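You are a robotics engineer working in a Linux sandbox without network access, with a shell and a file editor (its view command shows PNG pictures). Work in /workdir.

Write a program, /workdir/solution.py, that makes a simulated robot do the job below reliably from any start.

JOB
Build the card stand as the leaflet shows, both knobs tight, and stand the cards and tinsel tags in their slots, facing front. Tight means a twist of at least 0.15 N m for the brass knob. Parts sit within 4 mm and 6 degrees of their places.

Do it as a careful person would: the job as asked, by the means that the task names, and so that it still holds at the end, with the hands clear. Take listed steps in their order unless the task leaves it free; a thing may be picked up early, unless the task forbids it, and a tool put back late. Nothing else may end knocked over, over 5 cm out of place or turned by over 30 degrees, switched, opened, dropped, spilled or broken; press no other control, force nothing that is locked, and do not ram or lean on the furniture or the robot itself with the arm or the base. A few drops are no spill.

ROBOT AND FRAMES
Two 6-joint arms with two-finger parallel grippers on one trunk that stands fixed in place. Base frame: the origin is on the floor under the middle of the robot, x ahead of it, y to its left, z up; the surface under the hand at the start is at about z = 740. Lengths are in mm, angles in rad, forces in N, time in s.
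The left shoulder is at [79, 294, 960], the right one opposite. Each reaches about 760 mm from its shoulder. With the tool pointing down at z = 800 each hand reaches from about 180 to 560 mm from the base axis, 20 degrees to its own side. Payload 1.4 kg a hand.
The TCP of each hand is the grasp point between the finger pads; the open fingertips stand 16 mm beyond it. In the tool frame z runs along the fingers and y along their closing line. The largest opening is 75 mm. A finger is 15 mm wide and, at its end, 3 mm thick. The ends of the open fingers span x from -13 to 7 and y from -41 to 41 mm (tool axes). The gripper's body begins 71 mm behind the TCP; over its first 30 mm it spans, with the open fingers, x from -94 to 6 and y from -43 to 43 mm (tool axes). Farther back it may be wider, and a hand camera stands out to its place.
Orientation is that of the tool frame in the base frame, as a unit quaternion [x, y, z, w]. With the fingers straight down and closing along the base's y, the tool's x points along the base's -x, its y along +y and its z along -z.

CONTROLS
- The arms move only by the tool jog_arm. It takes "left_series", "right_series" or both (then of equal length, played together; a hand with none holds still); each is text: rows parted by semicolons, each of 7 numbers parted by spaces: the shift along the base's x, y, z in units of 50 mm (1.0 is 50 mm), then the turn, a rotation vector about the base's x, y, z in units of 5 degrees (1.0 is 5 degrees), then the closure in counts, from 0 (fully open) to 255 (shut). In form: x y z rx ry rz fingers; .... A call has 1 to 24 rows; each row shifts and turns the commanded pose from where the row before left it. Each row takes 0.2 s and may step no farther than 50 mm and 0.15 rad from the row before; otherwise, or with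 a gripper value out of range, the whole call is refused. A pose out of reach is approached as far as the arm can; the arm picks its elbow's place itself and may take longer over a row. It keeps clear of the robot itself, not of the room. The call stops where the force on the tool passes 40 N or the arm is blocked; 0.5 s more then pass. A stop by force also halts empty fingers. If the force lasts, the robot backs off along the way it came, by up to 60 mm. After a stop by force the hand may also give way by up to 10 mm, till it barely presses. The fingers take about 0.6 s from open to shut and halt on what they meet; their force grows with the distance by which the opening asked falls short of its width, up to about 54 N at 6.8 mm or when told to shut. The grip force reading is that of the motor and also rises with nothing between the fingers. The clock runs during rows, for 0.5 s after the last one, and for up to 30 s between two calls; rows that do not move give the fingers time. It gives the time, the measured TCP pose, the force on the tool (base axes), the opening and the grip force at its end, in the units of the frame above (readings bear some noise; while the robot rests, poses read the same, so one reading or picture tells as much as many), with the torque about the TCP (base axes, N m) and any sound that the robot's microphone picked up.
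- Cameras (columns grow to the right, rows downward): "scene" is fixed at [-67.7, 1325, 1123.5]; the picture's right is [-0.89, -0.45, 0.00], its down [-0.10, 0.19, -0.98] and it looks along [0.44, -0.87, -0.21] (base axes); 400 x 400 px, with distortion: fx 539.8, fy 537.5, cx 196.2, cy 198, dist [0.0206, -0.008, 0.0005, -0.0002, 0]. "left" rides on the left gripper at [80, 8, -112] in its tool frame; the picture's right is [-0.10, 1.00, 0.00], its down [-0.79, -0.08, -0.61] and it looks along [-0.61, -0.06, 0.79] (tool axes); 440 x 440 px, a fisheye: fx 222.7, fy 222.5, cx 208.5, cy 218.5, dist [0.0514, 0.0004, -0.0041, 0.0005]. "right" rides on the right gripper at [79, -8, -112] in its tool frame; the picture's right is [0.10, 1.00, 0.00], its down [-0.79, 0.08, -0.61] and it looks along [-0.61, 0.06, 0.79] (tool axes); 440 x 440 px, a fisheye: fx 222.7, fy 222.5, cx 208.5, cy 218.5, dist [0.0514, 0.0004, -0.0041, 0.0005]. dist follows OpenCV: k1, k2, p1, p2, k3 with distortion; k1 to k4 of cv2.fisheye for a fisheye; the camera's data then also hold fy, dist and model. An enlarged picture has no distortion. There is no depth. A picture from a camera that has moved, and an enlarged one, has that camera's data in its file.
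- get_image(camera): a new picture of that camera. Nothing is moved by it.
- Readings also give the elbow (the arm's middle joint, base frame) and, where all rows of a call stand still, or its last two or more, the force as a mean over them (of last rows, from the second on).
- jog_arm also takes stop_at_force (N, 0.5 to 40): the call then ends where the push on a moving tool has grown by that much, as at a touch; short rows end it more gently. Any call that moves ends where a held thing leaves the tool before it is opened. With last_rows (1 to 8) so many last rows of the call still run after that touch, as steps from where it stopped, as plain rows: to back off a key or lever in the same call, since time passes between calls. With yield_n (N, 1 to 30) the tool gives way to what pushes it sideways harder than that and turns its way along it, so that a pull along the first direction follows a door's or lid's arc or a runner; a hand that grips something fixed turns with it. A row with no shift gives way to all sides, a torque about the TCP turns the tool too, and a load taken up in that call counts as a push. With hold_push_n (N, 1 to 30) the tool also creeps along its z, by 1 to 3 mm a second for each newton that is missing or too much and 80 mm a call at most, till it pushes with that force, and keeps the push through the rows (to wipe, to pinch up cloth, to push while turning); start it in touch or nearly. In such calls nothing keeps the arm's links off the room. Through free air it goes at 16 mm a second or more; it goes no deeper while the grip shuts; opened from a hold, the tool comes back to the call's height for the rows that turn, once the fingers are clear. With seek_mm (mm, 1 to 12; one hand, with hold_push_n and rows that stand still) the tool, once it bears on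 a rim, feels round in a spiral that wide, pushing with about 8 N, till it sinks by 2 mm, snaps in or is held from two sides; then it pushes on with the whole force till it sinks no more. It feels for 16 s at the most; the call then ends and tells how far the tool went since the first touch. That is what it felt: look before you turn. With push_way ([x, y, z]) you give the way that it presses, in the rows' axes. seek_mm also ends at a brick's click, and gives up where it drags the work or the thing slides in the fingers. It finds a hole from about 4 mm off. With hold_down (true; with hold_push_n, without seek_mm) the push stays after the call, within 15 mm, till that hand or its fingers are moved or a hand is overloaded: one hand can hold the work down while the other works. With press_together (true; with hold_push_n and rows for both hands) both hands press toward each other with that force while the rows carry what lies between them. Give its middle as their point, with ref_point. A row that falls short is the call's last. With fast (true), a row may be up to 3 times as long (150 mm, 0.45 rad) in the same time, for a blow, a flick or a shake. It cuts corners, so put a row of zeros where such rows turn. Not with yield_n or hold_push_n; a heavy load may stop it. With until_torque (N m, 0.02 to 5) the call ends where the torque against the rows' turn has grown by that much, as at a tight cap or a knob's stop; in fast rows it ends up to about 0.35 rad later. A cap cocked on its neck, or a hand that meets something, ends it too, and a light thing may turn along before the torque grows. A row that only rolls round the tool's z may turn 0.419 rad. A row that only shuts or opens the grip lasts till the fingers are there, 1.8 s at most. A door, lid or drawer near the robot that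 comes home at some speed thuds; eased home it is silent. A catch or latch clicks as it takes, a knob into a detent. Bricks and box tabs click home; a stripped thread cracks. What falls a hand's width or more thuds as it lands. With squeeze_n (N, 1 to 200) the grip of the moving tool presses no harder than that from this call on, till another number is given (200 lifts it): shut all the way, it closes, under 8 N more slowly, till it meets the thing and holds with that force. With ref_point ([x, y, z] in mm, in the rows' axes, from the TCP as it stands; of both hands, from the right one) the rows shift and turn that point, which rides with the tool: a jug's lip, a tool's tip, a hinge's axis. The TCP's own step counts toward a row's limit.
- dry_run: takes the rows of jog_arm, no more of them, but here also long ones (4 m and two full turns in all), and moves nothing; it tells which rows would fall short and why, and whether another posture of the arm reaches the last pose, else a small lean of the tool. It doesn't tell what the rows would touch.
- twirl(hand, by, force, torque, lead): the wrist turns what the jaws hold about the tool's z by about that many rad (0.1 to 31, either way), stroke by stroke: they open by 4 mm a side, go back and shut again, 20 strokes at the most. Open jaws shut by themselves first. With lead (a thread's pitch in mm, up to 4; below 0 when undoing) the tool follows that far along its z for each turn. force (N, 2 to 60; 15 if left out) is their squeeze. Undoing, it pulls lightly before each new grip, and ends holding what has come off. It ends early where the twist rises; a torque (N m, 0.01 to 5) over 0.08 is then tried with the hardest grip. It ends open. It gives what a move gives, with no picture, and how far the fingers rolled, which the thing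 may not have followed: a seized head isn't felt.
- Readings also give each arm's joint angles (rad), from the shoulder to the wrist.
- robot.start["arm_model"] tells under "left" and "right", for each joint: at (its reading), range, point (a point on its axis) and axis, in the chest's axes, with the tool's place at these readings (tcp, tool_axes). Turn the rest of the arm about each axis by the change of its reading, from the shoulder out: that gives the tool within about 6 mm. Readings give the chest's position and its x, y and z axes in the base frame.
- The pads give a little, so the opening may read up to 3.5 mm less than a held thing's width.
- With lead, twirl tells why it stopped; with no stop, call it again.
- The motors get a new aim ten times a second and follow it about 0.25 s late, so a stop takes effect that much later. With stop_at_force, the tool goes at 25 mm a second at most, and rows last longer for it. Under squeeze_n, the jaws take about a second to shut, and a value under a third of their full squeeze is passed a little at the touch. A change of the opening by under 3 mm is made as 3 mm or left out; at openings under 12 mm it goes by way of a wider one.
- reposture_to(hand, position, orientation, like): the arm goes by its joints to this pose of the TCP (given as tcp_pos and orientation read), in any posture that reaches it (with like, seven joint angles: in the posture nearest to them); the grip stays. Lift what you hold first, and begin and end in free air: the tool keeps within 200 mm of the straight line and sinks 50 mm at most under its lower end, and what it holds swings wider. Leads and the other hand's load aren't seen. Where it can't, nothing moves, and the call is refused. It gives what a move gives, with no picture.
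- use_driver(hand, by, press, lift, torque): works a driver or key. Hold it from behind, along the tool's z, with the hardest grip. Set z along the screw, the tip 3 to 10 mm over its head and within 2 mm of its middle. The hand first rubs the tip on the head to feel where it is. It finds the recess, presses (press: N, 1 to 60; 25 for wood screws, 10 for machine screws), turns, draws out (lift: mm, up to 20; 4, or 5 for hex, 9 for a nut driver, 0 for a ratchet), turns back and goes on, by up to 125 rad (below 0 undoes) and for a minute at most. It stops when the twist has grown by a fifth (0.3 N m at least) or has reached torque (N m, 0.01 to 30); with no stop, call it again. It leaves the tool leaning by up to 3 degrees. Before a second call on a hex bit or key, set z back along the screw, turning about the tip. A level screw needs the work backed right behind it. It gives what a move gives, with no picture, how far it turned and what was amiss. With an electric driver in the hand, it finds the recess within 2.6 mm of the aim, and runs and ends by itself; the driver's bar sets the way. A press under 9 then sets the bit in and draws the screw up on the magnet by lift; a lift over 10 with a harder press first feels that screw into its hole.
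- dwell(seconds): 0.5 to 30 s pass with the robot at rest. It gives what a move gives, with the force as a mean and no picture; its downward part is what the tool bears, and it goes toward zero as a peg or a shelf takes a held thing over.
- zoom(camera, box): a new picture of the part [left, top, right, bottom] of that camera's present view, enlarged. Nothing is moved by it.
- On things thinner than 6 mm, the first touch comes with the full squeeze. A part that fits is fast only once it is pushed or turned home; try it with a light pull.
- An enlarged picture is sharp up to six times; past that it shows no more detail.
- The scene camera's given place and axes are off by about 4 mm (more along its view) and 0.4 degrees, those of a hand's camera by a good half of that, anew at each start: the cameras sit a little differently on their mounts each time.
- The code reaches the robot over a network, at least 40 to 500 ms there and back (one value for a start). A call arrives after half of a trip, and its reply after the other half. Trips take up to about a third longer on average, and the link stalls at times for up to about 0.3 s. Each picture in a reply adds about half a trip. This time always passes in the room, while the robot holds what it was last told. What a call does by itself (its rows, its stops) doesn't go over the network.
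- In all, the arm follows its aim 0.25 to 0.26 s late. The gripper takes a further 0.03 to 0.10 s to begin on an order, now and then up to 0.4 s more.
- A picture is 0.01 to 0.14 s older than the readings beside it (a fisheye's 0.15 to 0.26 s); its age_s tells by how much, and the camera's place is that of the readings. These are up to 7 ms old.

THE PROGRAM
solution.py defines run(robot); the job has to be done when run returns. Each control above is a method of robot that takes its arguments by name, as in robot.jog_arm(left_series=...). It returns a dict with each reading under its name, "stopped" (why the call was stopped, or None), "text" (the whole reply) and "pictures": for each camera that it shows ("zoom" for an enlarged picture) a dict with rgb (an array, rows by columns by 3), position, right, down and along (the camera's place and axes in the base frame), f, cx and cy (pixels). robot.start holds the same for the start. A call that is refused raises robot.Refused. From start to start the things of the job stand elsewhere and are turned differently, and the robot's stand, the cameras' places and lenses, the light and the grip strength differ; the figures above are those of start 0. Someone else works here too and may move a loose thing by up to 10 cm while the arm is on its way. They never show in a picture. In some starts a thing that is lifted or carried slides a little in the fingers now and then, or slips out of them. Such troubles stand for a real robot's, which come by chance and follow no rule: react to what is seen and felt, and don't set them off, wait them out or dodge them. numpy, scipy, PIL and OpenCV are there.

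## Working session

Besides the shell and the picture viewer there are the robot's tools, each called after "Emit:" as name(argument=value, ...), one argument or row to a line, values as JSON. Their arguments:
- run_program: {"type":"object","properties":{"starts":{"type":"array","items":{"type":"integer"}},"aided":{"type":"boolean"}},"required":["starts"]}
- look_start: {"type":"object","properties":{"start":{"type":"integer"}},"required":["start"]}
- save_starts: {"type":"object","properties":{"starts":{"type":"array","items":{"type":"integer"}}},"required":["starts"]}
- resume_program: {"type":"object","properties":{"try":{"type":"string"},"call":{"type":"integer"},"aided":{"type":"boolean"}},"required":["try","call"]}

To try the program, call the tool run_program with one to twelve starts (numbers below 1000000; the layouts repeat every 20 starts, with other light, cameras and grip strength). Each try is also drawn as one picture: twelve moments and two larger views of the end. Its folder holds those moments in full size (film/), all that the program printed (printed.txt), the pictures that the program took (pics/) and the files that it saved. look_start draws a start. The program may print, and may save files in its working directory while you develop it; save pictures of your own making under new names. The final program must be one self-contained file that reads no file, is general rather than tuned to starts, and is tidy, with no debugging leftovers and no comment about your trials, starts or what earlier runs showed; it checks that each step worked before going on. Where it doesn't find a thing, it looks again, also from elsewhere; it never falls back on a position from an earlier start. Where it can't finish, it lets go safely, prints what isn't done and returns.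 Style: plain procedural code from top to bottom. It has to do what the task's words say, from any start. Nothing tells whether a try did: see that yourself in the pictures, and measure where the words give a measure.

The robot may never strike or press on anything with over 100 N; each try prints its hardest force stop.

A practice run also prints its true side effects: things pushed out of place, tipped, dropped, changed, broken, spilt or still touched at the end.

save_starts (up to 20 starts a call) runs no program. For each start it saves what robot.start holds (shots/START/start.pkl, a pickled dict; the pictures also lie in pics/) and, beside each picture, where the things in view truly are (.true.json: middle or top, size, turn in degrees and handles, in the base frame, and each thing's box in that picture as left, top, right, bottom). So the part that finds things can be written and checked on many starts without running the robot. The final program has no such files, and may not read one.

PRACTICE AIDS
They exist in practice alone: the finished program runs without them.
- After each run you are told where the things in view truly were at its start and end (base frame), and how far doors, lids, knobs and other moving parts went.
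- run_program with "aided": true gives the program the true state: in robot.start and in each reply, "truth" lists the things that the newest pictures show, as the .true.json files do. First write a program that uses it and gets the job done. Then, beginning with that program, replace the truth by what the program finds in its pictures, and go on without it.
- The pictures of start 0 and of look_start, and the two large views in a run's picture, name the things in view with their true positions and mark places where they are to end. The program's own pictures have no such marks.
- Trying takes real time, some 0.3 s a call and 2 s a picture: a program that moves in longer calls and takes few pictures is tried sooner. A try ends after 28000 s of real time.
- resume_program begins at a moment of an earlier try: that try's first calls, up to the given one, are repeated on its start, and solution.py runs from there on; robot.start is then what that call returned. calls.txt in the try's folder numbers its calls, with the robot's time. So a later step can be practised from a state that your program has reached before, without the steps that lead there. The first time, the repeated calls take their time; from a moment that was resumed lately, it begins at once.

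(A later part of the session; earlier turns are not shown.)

```bash
cd /workdir/dev; cat p8_job.py
```

```text
# ---------------------------------------------------------------- taking hold and letting go

def look(camera, names, points):
    """Measures these things in one picture. Gives their fits."""
    pic = take_picture(camera, points)
    return [measure(camera, pic, name) for name in names]


def holds(hand, width):
    return max(width - 4.5, 0.7) < now.reply[hand + "_width"] < width + 4


def pinch(hand, goal, back, width, within=2):
    """Brings the open hand, which stands off from a pose, to that pose and shuts it on something so wide.
    Gives how far from the pose it was."""
    settle(hand, goal @ back, PAD, goal[:3, 2], (6,) * 3, 2)
    settle(hand, goal, PAD, goal[:3, 2], (within,) * 3, 3, straight(hand, goal, goal @ back))
    off = pose_step(inv(goal) @ pose_of(hand))
    if np.linalg.norm(off[:3]) > 6:
        raise Trouble("the %s hand does not get to its grip" % hand)
    set_opening(hand, 0)
    if not holds(hand, width):
        raise Trouble("the %s hand did not shut on what it should" % hand)
    return off


def release(hand, opening, back):
    """Takes the strain off the arm, opens the fingers and draws the hand back."""
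    send({hand: aims_along(hand, [joints_now(hand)])[-1:]})
    set_opening(hand, opening)
    follow(hand, straight(hand, pose_of(hand) @ back), 0.4)


def close_on(hand, name, grip, askew=0):
    arm, opening = now.arms[hand], now.arms[hand].opening
    try:
        off = pinch(hand, pose_of(name) @ turn_z(askew) @ grip.pose, grip.back, grip.width)
    except Trouble:
        release(hand, opening, grip.back)
        raise
    held = grip.pose @ step_pose(off * (1, 0, 1, 0, 1, 0))
    turn = adjoint(held @ PAD)
    doubt = np.diag(np.linalg.solve(turn, np.linalg.solve(turn, relation(name, hand)[2]).T)) * (2, 0, 2, 0, 2, 0)
    put(name, hand, inv(held), turn @ (spread((1.5, 0.4, 1.5), (0.7, 1.5, 0.7)) + np.diag(doubt)) @ turn.T)
    arm.held, arm.width = name, grip.width


def pick_up(name, places):
    def seen():
        pic = take_picture(hand, corners_of(name), 30)
        if thing.parent:
            measure(hand, pic, thing.parent, whole=True)
        return measure(hand, pic, name)

    thing = now.things[name]
    if thing.parent is None:
        refind(name)
    pick = choose_pick(name, places)
    hand, ready = pick.hand, pick.tool @ pick.grip.back
    relabel(name, pick.twin)
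    now.arms[hand].opening = pick.opening
    travel(hand, joints_for(hand, ready)[0])
    fit = seen()
    if fit.weight < 3:                       # it is hidden from here
        go_and_view(hand, [name], corners_of(name), False)
        fit = seen()
        travel(hand, joints_for(hand, ready)[0])
    if not fit.good:
        raise Trouble("the %s is not where it was" % name)
    parent = thing.parent
    close_on(hand, name, pick.grip, pick.askew)
    start = shift(*(pose_of(hand) @ PAD)[:3, 3])
    lift, pivot = make_step(name, [(None, start)], 0), inv(pose_of(name)) @ start
    glide(hand, lift, pivot, ramp((0, 0, 0), (0, 35, 0), 12), (2.5, 2.5), period=4)
    if now.reply[hand + "_contact_force"][2] < -6.5 or parent == "rack" and (pose_of(name) @ pivot - start)[2, 3] < 17:
        glide(hand, lift, pivot, ramp((0, 30, 0), (0, 0, 0), 12), (2.5, 2.5), period=4)
        let_go(hand, parent)
        raise Trouble("the %s does not come free" % name)
    return hand


def let_go(hand, parent):
    arm, back = now.arms[hand], present_grip(hand).back
    attach(arm.held, parent)
    arm.held = None
    release(hand, arm.width + 12, back)


def hand_over(hand, grip, meeting):
    taker, name = other(hand), now.arms[hand].held
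    travel(hand, meeting)
    now.arms[taker].opening = grip.width + 20
    travel(taker, joints_for(taker, pose_of(name) @ grip.pose @ grip.back)[0], alone=True)
    fits = [look(camera, [name], corners_of(name))[0] for camera in (hand, taker)]
    if not any(fit.good for fit in fits):
        raise Trouble("the %s is not seen in the hand" % name)
    back = present_grip(hand).back
    close_on(taker, name, grip)
    now.arms[hand].held = None
    set_opening(hand, now.arms[hand].width + 16)
    follow(hand, straight(hand, pose_of(hand) @ back), 0.4)
    return taker


def set_down(hand, places=()):
    name, tool = now.arms[hand].held, choose_spot(hand, places)
    travel(hand, joints_for(hand, shift(0, 0, 30) @ tool)[0])
    settle(hand, tool, PAD, -UP, (4, 4, 2), 2, straight(hand, tool))
    let_go(hand, None)
    loosen(name, spread(5, 5))


# ---------------------------------------------------------------- sliding the base and the rack within reach

def slide(name, grips, width, slack, goals, lift=0):
    """Takes a thing that stands on the table in these grips ({hand: the tool's pose in it}) and slides it to each goal,
    with the held end raised by so many mm."""
    back = shift(0, 0, -40)
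    for hand, grip in grips.items():
        now.arms[hand].opening = width + slack
        travel(hand, joints_for(hand, pose_of(name) @ grip @ back)[0], alone=len(grips) > 1 and hand == HANDS[1])
        if not measure(hand, take_picture(hand), name, whole=True).good:
            raise Trouble("the %s is not where it was" % name)
    start, lags = pose_of(name), {hand: np.zeros(3) for hand in grips}
    try:
        for hand, grip in grips.items():
            pinch(hand, start @ grip, back, width, slack / 5)
        for goal in goals:
            step, push = pose_step(inv(start) @ goal), 3.5 * unit((goal - start)[:3, 3] + lift / 2 * UP)
            poses = [shift(0, 0, lift) @ start @ step_pose(step * part) for part in np.linspace(0, 1, 3 + int(np.linalg.norm(step[:3]) / 6))[1:]]
            lags = {hand: lags[hand] * UP for hand in grips}
            for _ in range(4):
                aims = {hand: [] for hand in grips}
                for (hand, grip), T in product(grips.items(), poses):
                    q = joints_for(hand, T @ grip)[0]
                    aims[hand].append(aim_at(hand, q, give(hand, q, (T @ grip @ PAD)[:3, 3], lags[hand], push)))
                if send(aims, stop_at_force=25):
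                    raise Trouble("the %s does not slide" % name)
                short = {hand: ((poses[-1] @ grip - pose_of(hand)) @ PAD)[:3, 3] * (1, 1, lift > 0) for hand, grip in grips.items()}
                say("     short", short, now.reply[hand + "_width"], now.reply[hand + "_contact_force"])
                if all(np.linalg.norm(way * (1, 1, 2)) < 5 for way in short.values()):
                    break
                lags, poses = {hand: lags[hand] + np.clip(short[hand], -20, 20) for hand in grips}, poses[-1:] * 3
            start = goal
    finally:
        hand = next(iter(grips))
        put(name, None, shift(*(pose_of(hand) @ inv(grips[hand]) - start)[:2, 3], 0) @ start, spread((8, 8, 2), (0.3, 0.3, 2)))
        for hand in grips:
            release(hand, width + slack, back)
    refind(name)


def stops_for_base():
    """The values of x to slide the base to, so that the hands reach the top bar. The post tray in front of it
    is moved along only where that is needed, and by 3 cm at the most."""
    touch = apply(pose_of("post tray"), [(41, -162, 0), (41, 106, 0)])[:, 0] + 85
    x = max(455, min(touch.max() + 16, 480), touch.mean() - 16)
    return [x - 16, x] if x < touch.max() + 10 else [x]


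def draw_base(stops):
    """Slides the base toward the robot by its two sockets."""
    _, y, z = pose_of("base")[:3, 3]
    grips = {hand: shift(65, 148 * SIDE[hand], 44) @ tool_pose((0, 0, 0), 0, 45) @ inv(PAD) for hand in HANDS}
    turn = turn_z(np.interp(stops[-1], (475, 500), (0, 4)) * np.sign(-10 - y))      # this eases the wrist at the top bar
    slide("base", grips, 32, 26, [shift(x, y, z) @ turn for x in stops])
    if len(stops) > 1:
        refind("post tray")


def slide_rack(goal, lift=0):
    """Slides the rack by the wall between the two slots that held the sides. A lift comes first."""
    way = (goal - pose_of("rack"))[:2, 3]
    if np.linalg.norm(way) > 15:
        goals = [shift(*-way, 0) @ goal, goal] if lift else [goal]
        slide("rack", {"right": shift(40, 38, 19) @ tool_pose((0, 0, 0), -90) @ inv(PAD)}, 70, 5, goals, lift)


# ---------------------------------------------------------------- setting a part into its seat

SWAY = {"side": spread(0.3, (0.05, 1.2, 0.1)), "post": spread(0.2, (0.6, 0.6, 0.1)), "bar": spread((2, 2, 0.2), (0.1, 0.7, 0.5))}


def glide(hand, step, pivot, poses, sweep, push=(0, 0, 0), twist=0.0, period=6):
    """Leads a pose that rides on the held part through these poses over its seat, pushing (N), while the wrist
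    sweeps it to and fro in turning directions (mm across and along) and twists it (N mm)."""
    seat, tool, path, extras = seat_of(step) @ step.aside, inv(now.things[step.name].pose @ pivot), [], []
    for k, pose in enumerate(poses):
        phase, fade = 2 * np.pi * (k + 1) / period, min(1, (len(poses) - 1 - k) / 3)
        way = np.array([np.sin(phase), np.sin(0.75 * phase), 0]) * (*sweep, 0) * fade
        force = step.push + (push - step.push) * min(1, (k + 1) / 4)
        path.append(joints_for(hand, seat @ pose @ tool)[0])
        extras.append(give(hand, path[-1], (seat @ pose)[:3, 3], seat[:3, :3] @ way, seat[:3, :3] @ force, twist * np.sin(0.6 * phase) * fade))
    step.push = np.array(push)
    creep(hand, path, extras)
    say("     glide ", pretty(pose_step(inv(seat_of(step)) @ pose_of(step.name) @ pivot)), np.array(end_heights(step)), now.reply[hand + "_contact_force"])


def ramp(start, end, count):
    """Poses from one (y, z, tilt) to another."""
    return [shift(0, y, z) @ turn_x(tilt) for y, z, tilt in np.linspace(start, end, count + 1)[1:]]


def lower(hand, step, top, bottom, rows, sweep, **options):
    """Lowers the upright part between two heights over its seat. Gives the height of its higher end."""
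    glide(hand, step, np.eye(4), ramp((0, top, 0), (0, bottom, 0), rows), sweep, **options)
    return end_heights(step).max()


def end_offsets(step):
    """How far the two ends of a part's foot are from their places."""
    return apply(inv(seat_of(step)) @ pose_of(step.name), ends_of(step.name)) - ends_of(step.name)


def end_heights(step):
    return end_offsets(step)[:, 2]


def is_seated(step, height=2.8):
    off = off_seat(step)
    say("   seated?", step.name, pretty(off), end_heights(step))
    return np.all((end_offsets(step) < (4, 6, height)) & (end_offsets(step) > (-4, -6, -7))) and np.linalg.norm(off[3:]) < 6 * DEG


def hover(hand, step, pivot, pose, recheck, within):
    """Brings a pose that rides on the held part to rest at a pose over its seat, by the cameras."""
    def goal():
        point = now.things[step.name].pose @ pivot
        return seat_of(step) @ step.aside @ pose @ inv(point), point

    step.push = np.zeros(3)
    settle(hand, *goal(), -UP, (4, 4, 3), 2)
    recheck()
    if np.any(np.abs(miss(hand, *goal())[:3]) > within) or np.linalg.norm(miss(hand, *goal())[3:]) > 0.6 * DEG:
        settle(hand, *goal(), -UP, within, 3)


def slot_in(hand, step, recheck):
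    """Dips one corner of a flat part into its slot, slides it to the slot's end, and rights the part."""
    half, rim, tool = MODELS[now.things[step.name].kind]["high"][1], step.depth, inv(now.things[step.name].pose)
    slant, wrist = min(4.5, np.degrees(5 / half)), apply(inv(seat_of(step)), arm_chain(hand, joints_now(hand))[1][4])

    def merit(end):
        margin = joints_for(hand, seat_of(step) @ shift(0, 0, rim) @ turn_x(-end * slant) @ tool)[1]
        return min(100 * margin, 10) + end * wrist[1] / 10

    end = max((-1, 1), key=merit)
    corner, tilt, inset, wall = shift(0, end * half, 0), -end * slant, end * (half - 4), end * (half + 1.5)
    hover(hand, step, corner, shift(0, inset, rim + 4) @ turn_x(tilt), recheck, (1.2, 2, 1.5))
    glide(hand, step, corner, ramp((inset, rim + 3, tilt), (inset, rim - 7.5, tilt), 23), (5, 1))
    if end_heights(step).min() > rim - 2.5:
        return False
    for push, deep in ((0.7, rim - 8.5), (1.5, rim - 9.5)):
        poses = ramp((inset, deep + 1, tilt), (wall, deep, tilt), 6) + ramp((wall, deep, tilt), (wall, deep, 0), 12)
        glide(hand, step, corner, poses, (2.5, 1), (0, end * push, 0), period=4)
        if end_heights(step).max() < rim - 2.5:
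            lower(hand, step, deep, -1.5, 8, (2.5, 2), period=4)
            return True
        if end * off_seat(step)[1] > 5:
            step.sink += 2.5
            break
    return False


def lay_in(hand, step, recheck):
    """Lowers a rail into the notches of the sides, feeling to and fro for them."""
    rim = step.depth
    hover(hand, step, np.eye(4), shift(0, 0, rim + 4), recheck, (1, 0.9, 2.5))
    glide(hand, step, np.eye(4), ramp((0, rim + 3, 0), (0, 10, 0), 6) + ramp((0, 10, 0), (0, 2, 0), 16), (4.5, 1), twist=90)
    if end_heights(step).max() > 8.5:
        return False
    if end_heights(step).max() > 3.5:        # its own notches are not yet over the sides, which sway along with it
        lower(hand, step, 5, 1, 24, (2, 10))
    return lower(hand, step, 1, -3, 8, (2.5, 4), period=4) < 5.5


def stand_in(hand, step, recheck):
    """Dips one corner of a post into its socket, presses it into the socket's corner, and rights the post.
    The corner is one away from the wrist: only that way can a slanted hand push without lifting the foot."""
    rim, tool, room = step.depth, inv(now.things[step.name].pose), fixtures()
    wrist = unit(apply(inv(seat_of(step)), arm_chain(hand, joints_now(hand))[1][4]))[:2]

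    def lean(way, part=1.0):
        return turn_x(-8 * part * way[1]) @ turn_y(8 * part * way[0])

    def merit(way):
        q, margin = joints_for(hand, seat_of(step) @ shift(0, 0, rim) @ lean(way) @ tool)
        return min(100 * margin, 2 * clearance(hand, q, 14, room), 10) - 5 * way @ wrist + now.rng.random()

    def poses(start, end, count):
        return [shift(*way * out, z) @ lean(way, part) for out, z, part in np.linspace(start, end, count + 1)[1:]]

    way = max(np.array(list(product((-1, 1), (-1, 1)))), key=merit)
    corner = shift(*7 * way, 0)
    hover(hand, step, corner, shift(*2.5 * way, rim + 3) @ lean(way), recheck, (1.2, 1.2, 2))
    glide(hand, step, corner, poses((2, rim + 2, 1), (1.5, rim - 3.5, 1), 8), (0, 0), (0, 0, -0.3))
    glide(hand, step, corner, poses((2, rim - 3.5, 1), (8, rim - 6, 1), 12), (2, 2), (*0.65 * way, -1.2), period=4)
    if np.abs(end_offsets(step).mean(0)[:2]).max() > 7:
        step.sink += 4
        return False
    glide(hand, step, corner, poses((8, rim - 6, 1), (7, rim - 13, -0.1), 18), (1.5, 1.5), (*0.45 * way, -1.2), 40, 4)
    if end_heights(step).max() > rim - 7.5 or np.abs(end_offsets(step).mean(0)[:2]).max() > 8:
        return False
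    lower(hand, step, rim - 13, -1.5, 12, (1.5, 1.5), period=4)
    return True


def thread_on(hand, step, recheck):
    """Lowers the bar over both studs. These sway too freely to be felt for."""
    rim = step.depth
    hover(hand, step, np.eye(4), shift(0, 0, rim + 3), recheck, (0.8, 0.8, 2))
< truncated lines 314-321 >
...cher, thing = step.name, other(hand), now.things[step.name]
    supports = [n for n, _ in step.supports]
    travel(hand, joints_for(hand, seat_of(step) @ shift(0, 0, step.depth + 22) @ inv(thing.pose))[0])
    (half, top), low = MODELS[thing.kind]["high"][1:], -40 if thing.kind == "knob" else -10
    wide, near = (apply(seat_of(step), list(product((-15, 15), (-half - 12, half + 12), (low, step.depth + 25 + up))))
                  for up in (top, min(top, 50)))
    busy = [seat_of(step) @ turn_z(angle) @ inv(thing.pose) @ shift(0, 0, -back)
            for angle in ((20, -35, -90) if thing.kind == "knob" else (0,)) for back in (0, 45)]

    def recheck(points=near):
        fits = np.array([[fit.good for fit in look(camera, supports + [name], points)] for camera in (hand, watcher)])
        if not fits[:, -1].any():
            raise Trouble("the %s is not seen" % name)
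        if not fits[:, :-1].any():
            raise Trouble("the place for the %s is not seen" % name)

    let_sway(step)
    go_and_view(watcher, [name] + supports, wide, stay, busy)
    recheck(wide)
    for _ in range(2):
        say("   doubt", doubt_about([name] + supports))
        if doubt_about([name] + supports) > 0.8:
            go_and_view(watcher, [name] + supports, near, busy=busy)
            look(watcher, supports + [name], near)
    return recheck


def let_sway(step):
    """The sides and posts have play in the base, so they and the bar may have moved at any touch."""
    for name, _ in step.supports:
        if now.things[name].kind in SWAY:
            loosen(name, SWAY[now.things[name].kind])


def spiral(k):
    """The k-th of some small shifts that spread evenly round the origin."""
    return turn_z(137.5 * k) @ shift(0.55 * np.sqrt(k), 0, 0) @ turn_z(-137.5 * k)


def insert(hand, step):
    name, kind = step.name, now.things[step.name].kind
    way_in = lay_in if kind.endswith("rail") else {"post": stand_in, "bar": thread_on}.get(kind, slot_in)
    for attempt in range(6):
        if attempt % 3 == 0:
            step.sink = 0
            recheck = come_over(hand, step, attempt == 0)
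        step.aside = spiral(attempt)
        down = way_in(hand, step, recheck)
        loosen(name, play_of(name) / 4)
        if down:
            recheck()
            if way_in is slot_in and step.depth / 2 < end_heights(step).max() < step.depth - 2:      # it has turned in the fingers
                lower(hand, step, step.depth / 2, -3, 10, (2.5, 2), period=4)
                recheck()
            if is_seated(step, 3.3 if way_in is lay_in else step.depth / 2):
                break
        lower(hand, step, end_heights(step).min(), step.depth + 12, 12, (2, 2), period=4)
        let_sway(step)
    else:
        raise Trouble("the %s does not go in" % name)
    step.sink = 0
    let_go(hand, carrier_of(step))
    loosen(name, play_of(name))
    if not sits_right(step, other(hand)):
        raise Trouble("the %s does not sit right" % name)


def sits_right(step, hand):
    """Tells whether this hand's camera, from where it is or from other places, shows a part in its seat, and takes that in."""
    name, supports = step.name, [n for n, _ in step.supports]
    tilt = (0.3, 0.3, 2) if now.things[name].kind == "post" else (0.2 if len(supports) > 1 else 1.5, 3, 2)
    for attempt in range(3):
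        if attempt:
            go_and_view(hand, [name] + supports, corners_of(name), False)
        if look(hand, supports + [name], corners_of(name))[-1].good and is_seated(step):
            correct(relation(name, now.things[name].parent)[1], -off_seat(step), np.linalg.inv(spread((0.7, 0.7, 0.3), tilt)))
            return True
        loosen(name, play_of(name))
    return False


# ---------------------------------------------------------------- screwing a knob on
# The top bar is too high for a hand that points straight down, so the slanted hand circles round the stud.

LEAST_TWIST, FIRM_TWIST = 0.3, 0.42       # as read, with about 0.08 N m of the joints' friction


def round_stud(step, grip, angle, height):
    """The tool's pose in a grip on a knob that is turned so far and stands so high over its seat."""
    return seat_of(step) @ shift(0, 0, height) @ turn_z(angle) @ grip


def stroke_range(hand, step, grip):
    """The angles between which the hand can circle."""
    room, ends = fixtures([step.name, "bar", "post 0", "post 1"]), []
    for way in (5, -5):
        angle = 0
        while abs(angle) < 90:
            q, margin = joints_for(hand, round_stud(step, grip, angle + way, 0))
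            if min(margin, joints_for(hand, round_stud(step, grip, angle + way, step.depth))[1]) < 0.1 or clearance(hand, q, 44, room) < 8:
                break
            angle += way
        ends.append(angle)
    return ends


def circle(hand, step, grip, start, end, height, push=0.0):
    """Takes the hand round the stud, pressing down (N). Gives the twist that it then bears against a clockwise turn (N m)."""
    parts = np.interp(np.linspace(0, 1, 3 + int(abs(end - start) / 8))[1:], (0, 0.1, 0.85, 1), (0, 0.06, 0.92, 1))
    path = [joints_for(hand, round_stud(step, grip, start + part * (end - start), height))[0] for part in parts]
    creep(hand, path, [give(hand, q, seat_of(step)[:3, 3] + 15 * UP, np.zeros(3), -push * UP) for q in path])
    strain = (arm_joints(hand, now.arms[hand].aim)[0] + now.arms[hand].sag - read_joints(hand)) * STIFFNESS / 1000
    T = inv(seat_of(step)) @ pose_of(hand) @ inv(grip)
    say("     circle %.0f" % end, T[:3, 3], "ang %.1f" % heading(T), "j6 %.2f" % strain[5], now.reply[hand + "_wrist_torque"][2], now.reply[hand + "_width"], now.reply["text"].split("sound")[-1][:60] if "sound" in now.reply["text"] else "")
    return now.reply[hand + "_wrist_torque"][2]


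def round_knob(step):
    return apply(seat_of(step), list(product((-25, 25), (-40, 40), (-40, 45))))


def knob_gap(step, lifts=(0,)):
    """How far the knob is seen to stand over the bar, whose end it may have lifted by one of these heights.
    A picture tells little of the depth, so the knob is taken to be where the line of sight passes nearest to the stud."""
    gaps, hole, thing = [], step.supports[0][1], now.things["bar"]
    rest, far_end = thing.pose, shift(0, -hole[1, 3], 0)
    for camera in HANDS:
        pic, fits = take_picture(camera, round_knob(step)), []
        knob = fit_thing(camera, pic, step.name, extra=spread((2, 2, 3), 2))
        for lift in lifts:
            thing.pose = rest @ far_end @ turn_x(lift / (2 * hole[1, 3]) / DEG) @ inv(far_end)
            fits.append(fit_thing(camera, pic, "bar", extra=spread((2, 2, 3), 0.8)))
        thing.pose, bar = rest, max(fits, key=lambda fit: fit.merit)
        off = (inv(bar.pose) @ knob.pose - hole)[:3, 3]
        sight = unit((inv(bar.pose) @ (knob.pose - pose_of(camera + " camera")))[:3, 3])
        if knob.good and bar.good and knob.weight > 5 and abs(sight[2]) < 0.8:
            gaps.append(off[2] - sight[2] * (off[:2] @ sight[:2]) / (sight[:2] @ sight[:2]))
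        say("     gap", camera[0], off, sight[2].round(1), ["m%.2f w%.0f" % (fit.matched, fit.weight) for fit in (knob, bar)], np.array(gaps))
    return np.nan if not gaps else np.mean(gaps) if np.ptp(gaps) < 4 else max(gaps)


def leave_knob(hand, step, angle, height):
    """Opens the fingers, circles back to where the wrist has room, and draws the hand off."""
    send({hand: aims_along(hand, [joints_now(hand)])[-1:]}, squeeze_n=200)
    set_opening(hand, 44)
    circle(hand, step, step.grip, angle, 0, height)
    follow(hand, straight(hand, pose_of(hand) @ shift(0, 0, -45)), 0.4)


def start_thread(hand, step):
    """Sets the held knob on its stud and turns it, till a light pull shows that the thread has caught."""
    name, rim = step.name, step.depth
    for attempt in range(9):
        if attempt % 3 == 0:
            recheck = come_over(hand, step, attempt == 0)
        step.aside = spiral(attempt)
        hover(hand, step, np.eye(4), shift(0, 0, rim + 6), recheck, (0.8, 0.8, 2))
        if lower(hand, step, rim + 5, rim - 2.5, 9, (0, 0)) > rim - 1:       # it stands on the stud's tip: feel round
            lower(hand, step, rim - 2.5, rim - 2.5, 24, (5, 5), push=-0.8 * UP)
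        grip = inv(now.things[name].pose)
        step.hand, step.grip = hand, shift(0, 0, 14.5) @ frame(grip[:3, :3]) @ inv(PAD)
        last = stroke_range(hand, step, grip)[1]
        circle(hand, step, grip, 0, last, rim - 2, 2)
        loosen(name, play_of(name) / 8)
        for height in (rim + 8, rim + 13):
            circle(hand, step, grip, last, last, height)
            gap = knob_gap(step, (0, 5, 10, 15))
            if abs(gap - rim - 1.5) > 2:
                break
        if gap < rim + 1.5:
            circle(hand, step, grip, last, last, rim - 2)
            put(name, "bar", step.supports[0][1] @ shift(0, 0, rim - 2), spread((1, 1, 1.5), 2))
            now.arms[hand].held = None
            return leave_knob(hand, step, last, rim - 2)
        follow(hand, straight(hand, shift(0, 0, 10) @ pose_of(hand)), 0.3)
        circle(hand, step, grip, last, 0, rim + 17)
        let_sway(step)
    raise Trouble("the %s does not catch the thread" % name)


def tighten(step):
    """Screws the knob down stroke by stroke in a light grip. Once it bears on the bar, the hardest grip turns it
    in short steps till the twist is well over the one asked for."""
    name, hand, grip = step.name, step.hand, step.grip
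    first, last = stroke_range(hand, step, grip)
    say("range", first, last, grip[:3, 2])
    now.arms[hand].opening, angle, twist, gap = 44, 0, 0.0, step.depth
    travel(hand, joints_for(hand, round_stud(step, grip, 0, 1) @ shift(0, 0, -45))[0])
    busy = [round_stud(step, grip, angle, 1) @ shift(0, 0, -back) for angle in np.linspace(first, last, 3) for back in (0, 45)]
    let_sway(step)
    go_and_view(other(hand), [name, "bar"], round_knob(step), busy=busy)
    for camera in (other(hand), hand):
        look(camera, ["bar", name], round_knob(step))
    settle(hand, round_stud(step, grip, 0, 1), PAD, grip[:3, 2], (2, 2, 2), 3, straight(hand, round_stud(step, grip, 0, 1)))
    try:
        for stroke in range(45):
            set_opening(hand, 42)
            circle(hand, step, grip, angle, first, 1)
            angle = first
            if stroke % 3 == 0 or twist > 0.18:
                gap = np.nan_to_num(knob_gap(step), nan=gap - 0.5)
                now.things[name].pose[2, 3] = step.supports[0][1][2, 3] + np.clip(gap, 0, step.depth)
            goal, firm, twists = round_stud(step, grip, first, 1), twist > 0.18 or gap < 0.3, []
            if np.linalg.norm(miss(hand, goal, PAD)[:3]) > 2.5:
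                settle(hand, goal, PAD, -UP, (2, 2, 2), 2)
            set_opening(hand, 0, squeeze_n=200 if firm else 15)
            if now.reply[hand + "_width"] < 18:
                raise Trouble("the %s is not on its stud" % name)
            for end in np.linspace(first, last, 12 if firm else 5 if gap < 1.8 else 2)[1:]:
                twists.append(circle(hand, step, grip, angle, end, 1, 1.5))
                angle, twist = end, np.median(twists[-3:]) if firm else twists[-1]
                if (len(twists) > 2 and twist > FIRM_TWIST) if firm else twist > 0.18:
                    break
            if firm and gap < 2.5 and twist > LEAST_TWIST:
                return
        raise Trouble("the %s does not get tight" % name)
    finally:
        leave_knob(hand, step, angle, 1)


# ---------------------------------------------------------------- one step of the leaflet

def fit_part(step):
    name, thing = step.name, now.things[step.name]
    for leeway in (0, 2, 3.5):
        places = places_for(step, grips_of(thing.kind), leeway=leeway)
        if cheapest(places, fixtures([name]), [12], 2)[1:]:
            break
    for _ in range(6):
        hand = thing.parent if thing.parent in HANDS else pick_up(name, places)
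        place, grip, meeting = choose_handover(hand, step, places)
        if place:
            relabel(name, inv(place.twin))
            return (start_thread if thing.kind == "knob" else insert)(hand, step)
        if grip:
            hand_over(hand, grip, meeting)
        elif not is_card(name):
            set_down(hand, places)
    raise Trouble("no way to place the " + name)


def do_step(step):
    step.sink = 0
    if now.things[step.name].kind == "knob":
        for k, y in enumerate((148, -148)):      # the posts sway with the bar now, and show best where its holes are
            put("post %d" % k, "bar", shift(0, y, -170), spread(0.1, 0.1))
        if holder_of(step.name) != "base":
            fit_part(step)
        tighten(step)
    elif holder_of(step.name) != "base" or not (is_seated(step) or sits_right(step, HANDS[int(seat_of(step)[1, 3] < 0)])):
        fit_part(step)


def do_first_step(step, stops):
    """Draws the base near before the first side goes in. That takes both hands, so a held side goes back into the rack."""
    if pose_of("base")[0, 3] > stops[-1] + 12 and holder_of(step.name) != "base":
        if holder_of(step.name) in HANDS:
            insert(holder_of(step.name), make_step(step.name, [("rack", shift(0, 0, 6))], 14))
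        draw_base(stops)
    do_step(step)


def confirm(step):
    """Looks at a part once more, and puts it back if it has left its seat."""
    if holder_of(step.name) not in HANDS:
        refind(step.name)
    do_step(step)


def take_stock(name):
    """After a trouble, finds the base again, and finds out whether a part is still in the hand, or else where it is."""
    for hand in HANDS:
        bend_elbow(hand)
    hand, step = now.things[name].parent, now.steps.get(name)
    if hand in HANDS:
        loosen(name, play_of(name))
        if not holds(hand, now.arms[hand].width):
            now.arms[hand].held, (x, y, _) = None, corners_of(name).mean(0)
            if np.linalg.norm(off_seat(step)[:3]) < 50:          # it may have stayed in its seat
                put(name, carrier_of(step), inv(pose_of(carrier_of(step))) @ seat_of(step) @ shift(0, 0, 3), spread((1, 2, 3), 2))
            else:
                put(name, None, shift(x, y, TABLE_Z) @ ways_to_lie(now.things[name].kind)[0], spread(30, 20))
    refind("base")
    if name != "base" and holder_of(name) not in HANDS:
        refind(name)


def try_to(action, name, *arguments):
    """Tells whether an action on a thing worked within a few attempts."""
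    for attempt in range(8):
        now.whim = 2.5 * min(attempt, 3)     # a new attempt prefers other grips
        try:
            if attempt:
                now.meetings = {hand: [] for hand in HANDS}
                doubt_arms(0.03 * (attempt > 1))
                take_stock(name)
            action(*arguments)
            return True
        except Exception as trouble:
            print("%s: %s" % (name, trouble))
            say("TROUBLE", name, trouble if isinstance(trouble, Trouble) else traceback.format_exc())
    return False
```

```bash
cd /workdir/dev; sed -n 310,324p p8_job.py; cat p9_run.py; cat dg.sh; cat gl.sh; ls ../runs; ls ../runs/046_start113 | head -30
```

```text
def thread_on(hand, step, recheck):
    """Lowers the bar over both studs. These sway too freely to be felt for."""
    rim = step.depth
    hover(hand, step, np.eye(4), shift(0, 0, rim + 3), recheck, (0.8, 0.8, 2))
    return (lower(hand, step, rim + 2, rim - 5, 8, (0, 0)) < rim - 2 and lower(hand, step, rim - 5, rim - 11, 10, (2, 2)) < rim - 8
            and lower(hand, step, rim - 11, -1.5, 14, (1.5, 1.5), period=4) < 8)


def come_over(hand, step, stay=True):
    """Brings the held part over its seat and measures both, with the other hand's camera from as many places as it takes.
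    Gives a function that measures them again."""
    name, watcher, thing = step.name, other(hand), now.things[step.name]
    supports = [n for n, _ in step.supports]
    travel(hand, joints_for(hand, seat_of(step) @ shift(0, 0, step.depth + 22) @ inv(thing.pose))[0])
    (half, top), low = MODELS[thing.kind]["high"][1:], -40 if thing.kind == "knob" else -10


# ---------------------------------------------------------------- the job

def build(undone):
    """Follows the leaflet, striking each step off the list when it has worked."""
    survey()
    sort_tags()
    steps = leaflet_steps()
    frame_steps, card_steps = steps[:10], steps[10:]
    now.steps = {step.name: step for step in steps}
    undone[:] = now.steps
    stops = stops_for_base()
    for step in frame_steps:
        if step.name == "bar":                           # the posts have gone in close behind the rails
            undone += [rail.name for rail in steps[2:5] if not try_to(confirm, rail.name, rail)]
        if not (try_to(do_first_step, step.name, step, stops) if step is steps[0] else try_to(do_step, step.name, step)):
            return
        undone.remove(step.name)
    home = pose_of("rack")
    try_to(slide_rack, "rack", shift(min(0, 235 - home[0, 3]), 0, 0) @ home)
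    for step in card_steps:
        if not try_to(do_step, step.name, step):
            break
        undone.remove(step.name)
    else:
        undone += [step.name for step in card_steps if not try_to(confirm, step.name, step)]
    clear_hands()
    if not try_to(slide_rack, "rack", home, 9):         # lifted, since its front may hang over the table's edge
        undone.append("putting the rack back")


def clear_hands():
    for hand in HANDS:
        if now.arms[hand].held:
            try_to(set_down, now.arms[hand].held, hand)


def run(robot):
    begin(robot)
    lay_out()
    undone = ["the whole stand"]
    try:
        build(undone)
    except Exception as trouble:
        print(trouble)
    clear_hands()
    for hand in HANDS:
        try_to(park, "base", hand)
    print("Not done: " + ", ".join(undone) if undone else "The stand is built and all cards and tags are in.")
#!/bin/bash
# dg.sh RUN from to [all]
f=$(ls -d /workdir/runs/$1*)/say.txt
if [ -z "$4" ]; then awk -v a=$2 -v b=$3 '$1>=a && $1<=b' $f | grep -v "^ *[0-9]* *[lrs] [a-z]\|settle" | sed 's/  */ /g; s/\[ /[/g; s/ real=.*//' | cut -c1-150
else awk -v a=$2 -v b=$3 '$1>=a && $1<=b' $f | sed 's/  */ /g; s/\[ /[/g; s/ real=.*//; s/\(settle \[[^]]*\]\).*/\1/' | cut -c1-150; fi
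#!/bin/bash
# gl.sh RUN "step name": glides, troubles and checks of one step
f=$(ls -d /workdir/runs/$1*)/say.txt
awk -v n="$2" '/== do_step/{on=index($0,"do_step " n " ")>0} on' $f | grep "glide\|TROUBLE\|seated\|close_on\|== insert" | sed 's/  */ /g; s/\[ /[/g; s/ t=.*//; s/glide //' | cut -c1-120 | head -${3:-40}
038_start100
038_start103
038_start104
038_start105
038_start106
038_start95
038_start96
038_start97
038_start98
038_start99
039_start8
039_start9
040_start0
040_start11
040_start2
040_start3
040_start5
040_start7
046_start108
046_start109
046_start110
046_start111
046_start112
046_start113
046_start114
046_start115
046_start116
046_start117
046_start118
046_start119
calls.txt
film
film.png
log.pkl
look_0002.pkl
look_0004.pkl
look_0006.pkl
look_0008.pkl
look_0010.pkl
look_0012.pkl
look_0014.pkl
look_0021.pkl
look_0022.pkl
look_0030.pkl
look_0031.pkl
look_0034.pkl
look_0035.pkl
look_0039.pkl
look_0040.pkl
look_0044.pkl
look_0047.pkl
look_0054.pkl
look_0055.pkl
look_0057.pkl
look_0058.pkl
look_0062.pkl
look_0063.pkl
look_0067.pkl
look_0069.pkl
look_0071.pkl
```

```bash
cd /workdir/dev; grep -n "== do_step\|== confirm\|TROUBLE\|== slide_rack" ../runs/046_start113/say.txt | sed 's/  */ /g; s/ real=.*//' | cut -c1-110; ls ../runs/046_start113/film
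```

```text
9: 12 == do_step side 0 t=16
46: 44 == do_step side 1 t=83
76: 67 == do_step red rail t=130
119: 94 == do_step green rail t=188
167: 124 == do_step blue rail t=258
212: 151 == do_step post 0 t=315
219: 158 TROUBLE post 0 stopped in row 12 (right hand): the held thing left the tool; the commanded pose is no
226: 165 == do_step post 0 t=351
273: 206 == do_step post 1 t=439
318: 243 == do_step red rail t=519
323: 244 == do_step green rail t=519
328: 246 == do_step blue rail t=524
330: 246 == do_step bar t=524
382: 284 == do_step knob 0 t=607
497: 437 == do_step knob 1 t=958
627: 612 == do_step winter card t=1328
676: 659 == do_step navy card t=1430
752: 721 TROUBLE navy card the navy card does not go in
755: 723 == do_step navy card t=1579
780: 741 == do_step yellow card t=1612
813: 766 == do_step tag 0 t=1664
846: 792 == do_step tag 3 t=1719
878: 817 == do_step tag 5 t=1769
925: 853 == do_step tag 1 t=1846
964: 883 == do_step tag 2 t=1910
995: 907 == do_step tag 4 t=1957
1025: 930 == do_step tag 6 t=2001
1059: 954 == do_step winter card t=2044
1064: 955 == do_step navy card t=2044
1070: 957 == do_step yellow card t=2050
1076: 959 == do_step tag 0 t=2058
1082: 960 == do_step tag 3 t=2058
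1088: 961 == do_step tag 5 t=2058
1094: 962 == do_step tag 1 t=2058
1099: 963 == do_step tag 2 t=2058
1105: 964 == do_step tag 4 t=2058
1111: 966 == do_step tag 6 t=2088
00_0s.png
01_56s.png
02_113s.png
03_193s.png
04_312s.png
05_484s.png
06_748s.png
07_930s.png
08_1145s.png
09_1409s.png
10_1736s.png
11_2097s.png
```

View /workdir/runs/046_start113/film.png

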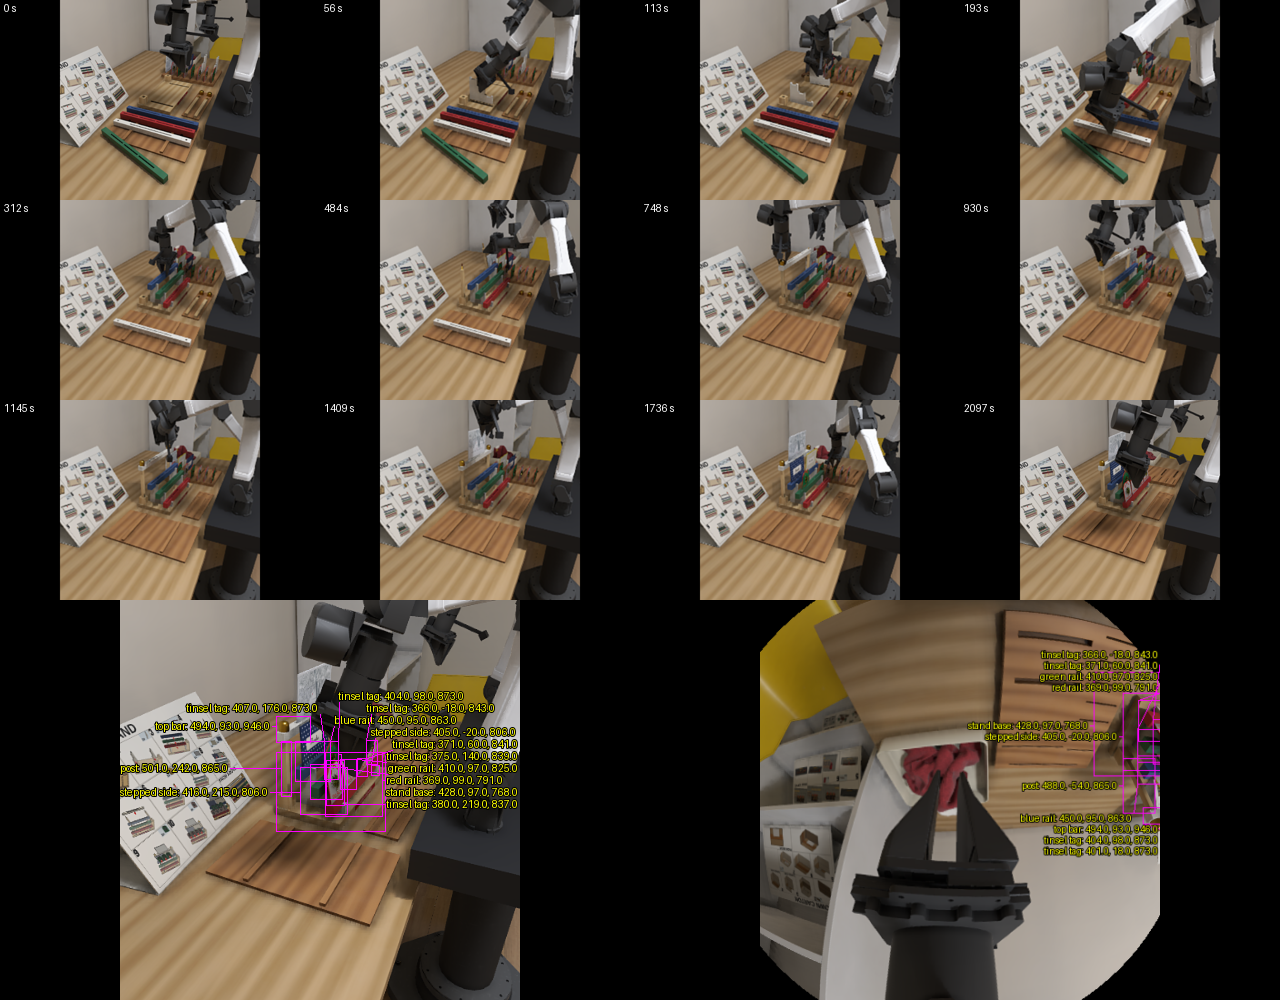

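```bash
cd /workdir/dev; grep -n "red rail\|seated? tag [1246]" ../runs/046_start113/say.txt | sed 's/  */ /g; s/ real=.*//; s/\[ /[/g' | cut -c1-150 | head -70
```

```text
76: 67 == do_step red rail t=130
77: 67 refind red rail
79: 71 l red rail m0.85 w44.8 c0.69 [0.2 -0.4 3.1 | 0.2 -0.0 -0.2] 
80: 71 close_on left red rail pad [0. 0. 14.1] z [0. 0. -1.]
84: 75 == insert left red rail t=148
87: 79 l red rail m0.87 w39.7 c0.50 [0.3 -0.1 2.2 | -0.2 0.1 0.2] 
90: 80 r red rail m0.87 w64.5 c0.67 [-1.0 0.8 -2.4 | 0.4 -0.4 -0.1] 
94: 82 r red rail m0.86 w52.0 c0.53 [-1.1 -0.9 0.2 | 0.0 0.4 0.0] 
98: 83 r red rail m0.87 w53.2 c0.52 [0.0 -0.0 -0.4 | -0.0 0.3 -0.1] 
102: 85 l red rail m0.80 w39.7 c0.49 [0.1 0.1 0.3 | -0.1 0.0 0.0] 
105: 86 r red rail m0.85 w44.2 c0.53 [1.1 0.7 -0.8 | 0.0 -0.1 0.2] 
110: 89 l red rail m0.79 w39.7 c0.49 [0.0 -0.1 0.2 | -0.4 0.0 0.0] 
113: 90 r red rail m0.72 w39.5 c0.59 [0.2 0.2 -0.6 | 0.1 -0.1 0.0] 
114: 90 seated? red rail [0.4 -0.7 -0.6 | -0.2 -0.1 -0.1] [-0.2 -1. ]
117: 94 r red rail m0.83 w58.4 c0.68 [-0.6 1.0 0.4 | 0.2 -0.1 0.2] 
118: 94 seated? red rail [-0.1 0.0 -0.1 | -0.0 -0.3 0.1] [-0.1 -0.2]
313: 238 refind red rail
315: 240 r red rail m0.51 w22.4 c0.34 [0.9 0.7 0.1 | 0.0 0.0 -0.2] 
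317: 243 r red rail m0.99 w38.6 c0.72 [-0.4 -0.1 -0.2 | -0.0 -0.1 -0.1] 
318: 243 == do_step red rail t=519
319: 243 seated? red rail [-1.1 0.4 -0.8 | -0.0 -0.4 0.4] [-0.8 -0.9]
933: 863 l red rail m0.92 w18.0 c0.79 [1.1 -0.0 -0.1 | -0.0 -0.2 -0.0] 
935: 864 r red rail m0.97 w46.4 c0.70 [1.2 -0.8 0.5 | 0.1 0.1 -0.2] 
940: 866 l red rail m0.99 w23.6 c0.57 [-0.1 -1.6 0.5 | -0.1 0.2 -0.1] 
942: 867 r red rail m0.93 w45.0 c0.69 [-0.1 -0.2 -0.5 | -0.0 0.0 -0.1] 
948: 872 l red rail m0.84 w29.0 c0.55 [-0.3 -0.1 0.4 | -0.2 -0.2 -0.5] 
950: 873 r red rail m0.90 w45.2 c0.69 [0.7 2.1 1.7 | -1.5 0.5 -0.4] 
956: 878 l red rail m0.69 w21.9 c0.49 [-1.3 -2.4 1.6 | -0.2 -0.1 -0.1] 
958: 879 r red rail m0.89 w41.8 c0.69 [0.3 0.2 0.0 | -0.1 -0.3 0.0] 
960: 879 seated? tag 1 [-0.1 0.6 0.0 | -0.5 0.5 0.0] [0.3 -0.3]
961: 883 r red rail m0.81 w38.8 c0.71 [0.2 0.1 -0.1 | 0.0 -0.0 -0.0] 
963: 883 seated? tag 1 [-0.0 0.0 0.6 | -0.2 -2.6 0.1] [0.7 0.5]
972: 893 l red rail m0.74 w27.2 c0.77 [0.8 0.1 -0.1 | 0.0 -0.1 0.2] 
974: 894 r red rail m0.89 w44.9 c0.75 [-0.8 1.3 0.6 | 0.1 0.1 0.2] 
979: 896 l red rail m0.85 w43.6 c0.60 [-0.6 -0.9 1.1 | -0.2 -0.0 -0.1] 
981: 897 r red rail m0.90 w38.8 c0.75 [-0.0 -0.2 -0.1 | -0.1 -0.2 -0.0] 
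987: 902 l red rail m0.62 w21.3 c0.57 [-0.2 -0.3 0.3 | -0.0 0.0 -0.1] 
989: 903 r red rail m0.74 w38.3 c0.75 [0.2 -0.2 0.0 | -0.0 -0.1 -0.0] 
991: 903 seated? tag 2 [0.3 -0.6 0.1 | -0.3 -0.1 -0.2] [0.2 -0.1]
992: 907 r red rail m0.70 w38.3 c0.73 [0.1 -0.2 0.1 | -0.0 0.0 -0.1] 
994: 907 seated? tag 2 [0.3 -1.0 0.6 | -0.0 -2.4 -0.0] [0.7 0.6]
1003: 917 r red rail m0.80 w32.6 c0.51 [0.4 1.0 0.2 | 0.1 -0.0 0.1] 
1005: 918 l red rail m0.95 w46.5 c0.60 [0.5 -0.1 0.1 | -0.1 -0.1 0.1] 
1010: 920 r red rail m0.87 w25.4 c0.33 [-0.6 0.7 0.1 | 0.0 0.0 0.0] 
1012: 921 l red rail m0.82 w45.8 c0.61 [-0.2 -0.0 -0.2 | 0.0 -0.0 -0.2] 
1017: 925 r red rail m0.59 w22.6 c0.30 [-0.9 -0.6 -0.1 | -0.0 0.1 -0.0] 
1019: 926 l red rail m0.70 w41.8 c0.62 [-0.2 -0.3 0.0 | -0.1 0.0 -0.0] 
1021: 926 seated? tag 4 [-0.1 -1.4 0.7 | -0.5 -0.2 0.1] [1. 0.4]
1022: 930 l red rail m0.71 w42.9 c0.63 [-0.0 -0.3 -0.0 | -0.0 -0.1 -0.0] 
1024: 930 seated? tag 4 [-0.4 -0.8 0.9 | -0.1 -2.1 -0.4] [1. 0.8]
1033: 939 r red rail m0.90 w18.6 c0.39 [-0.2 0.0 0.0 | -0.0 0.1 0.0] 
1035: 940 l red rail m1.00 w29.6 c0.68 [0.0 -0.0 0.3 | -0.1 -0.0 -0.0] 
1040: 942 r red rail m0.63 w24.9 c0.33 [-0.5 0.4 0.1 | 0.0 0.1 -0.0] 
1042: 943 l red rail m0.97 w23.9 c0.69 [0.6 0.0 0.0 | -0.0 -0.2 0.1] 
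1047: 947 r red rail m0.54 w22.7 c0.22 [-0.3 0.0 -0.2 | 0.0 0.1 -0.0] 
1049: 948 l red rail m0.72 w21.5 c0.69 [0.2 -0.1 0.1 | -0.1 -0.1 0.0] 
1051: 948 seated? tag 6 [0.1 -0.0 0.4 | -0.1 -0.1 -0.1] [0.4 0.3]
1052: 952 l red rail m0.96 w16.4 c0.69 [0.4 0.4 -0.6 | -0.3 4.9 -0.5] 
1054: 952 seated? tag 6 [-0.2 0.0 -0.3 | 0.6 -1.5 -0.0] [-0.7 0.1]
1095: 962 seated? tag 1 [-0.7 -0.8 2.0 | 0.7 4.8 0.6] [1.6 2.4]
1100: 963 seated? tag 2 [0.4 -0.5 0.1 | -0.2 -1.7 0.1] [0.3 0. ]
1106: 964 seated? tag 4 [-0.3 -1.0 0.2 | -0.0 -1.4 -0.4] [0.2 0.2]
1112: 966 seated? tag 6 [-1.8 -0.1 -0.1 | 0.7 0.2 -0.2] [-0.5 0.3]
```

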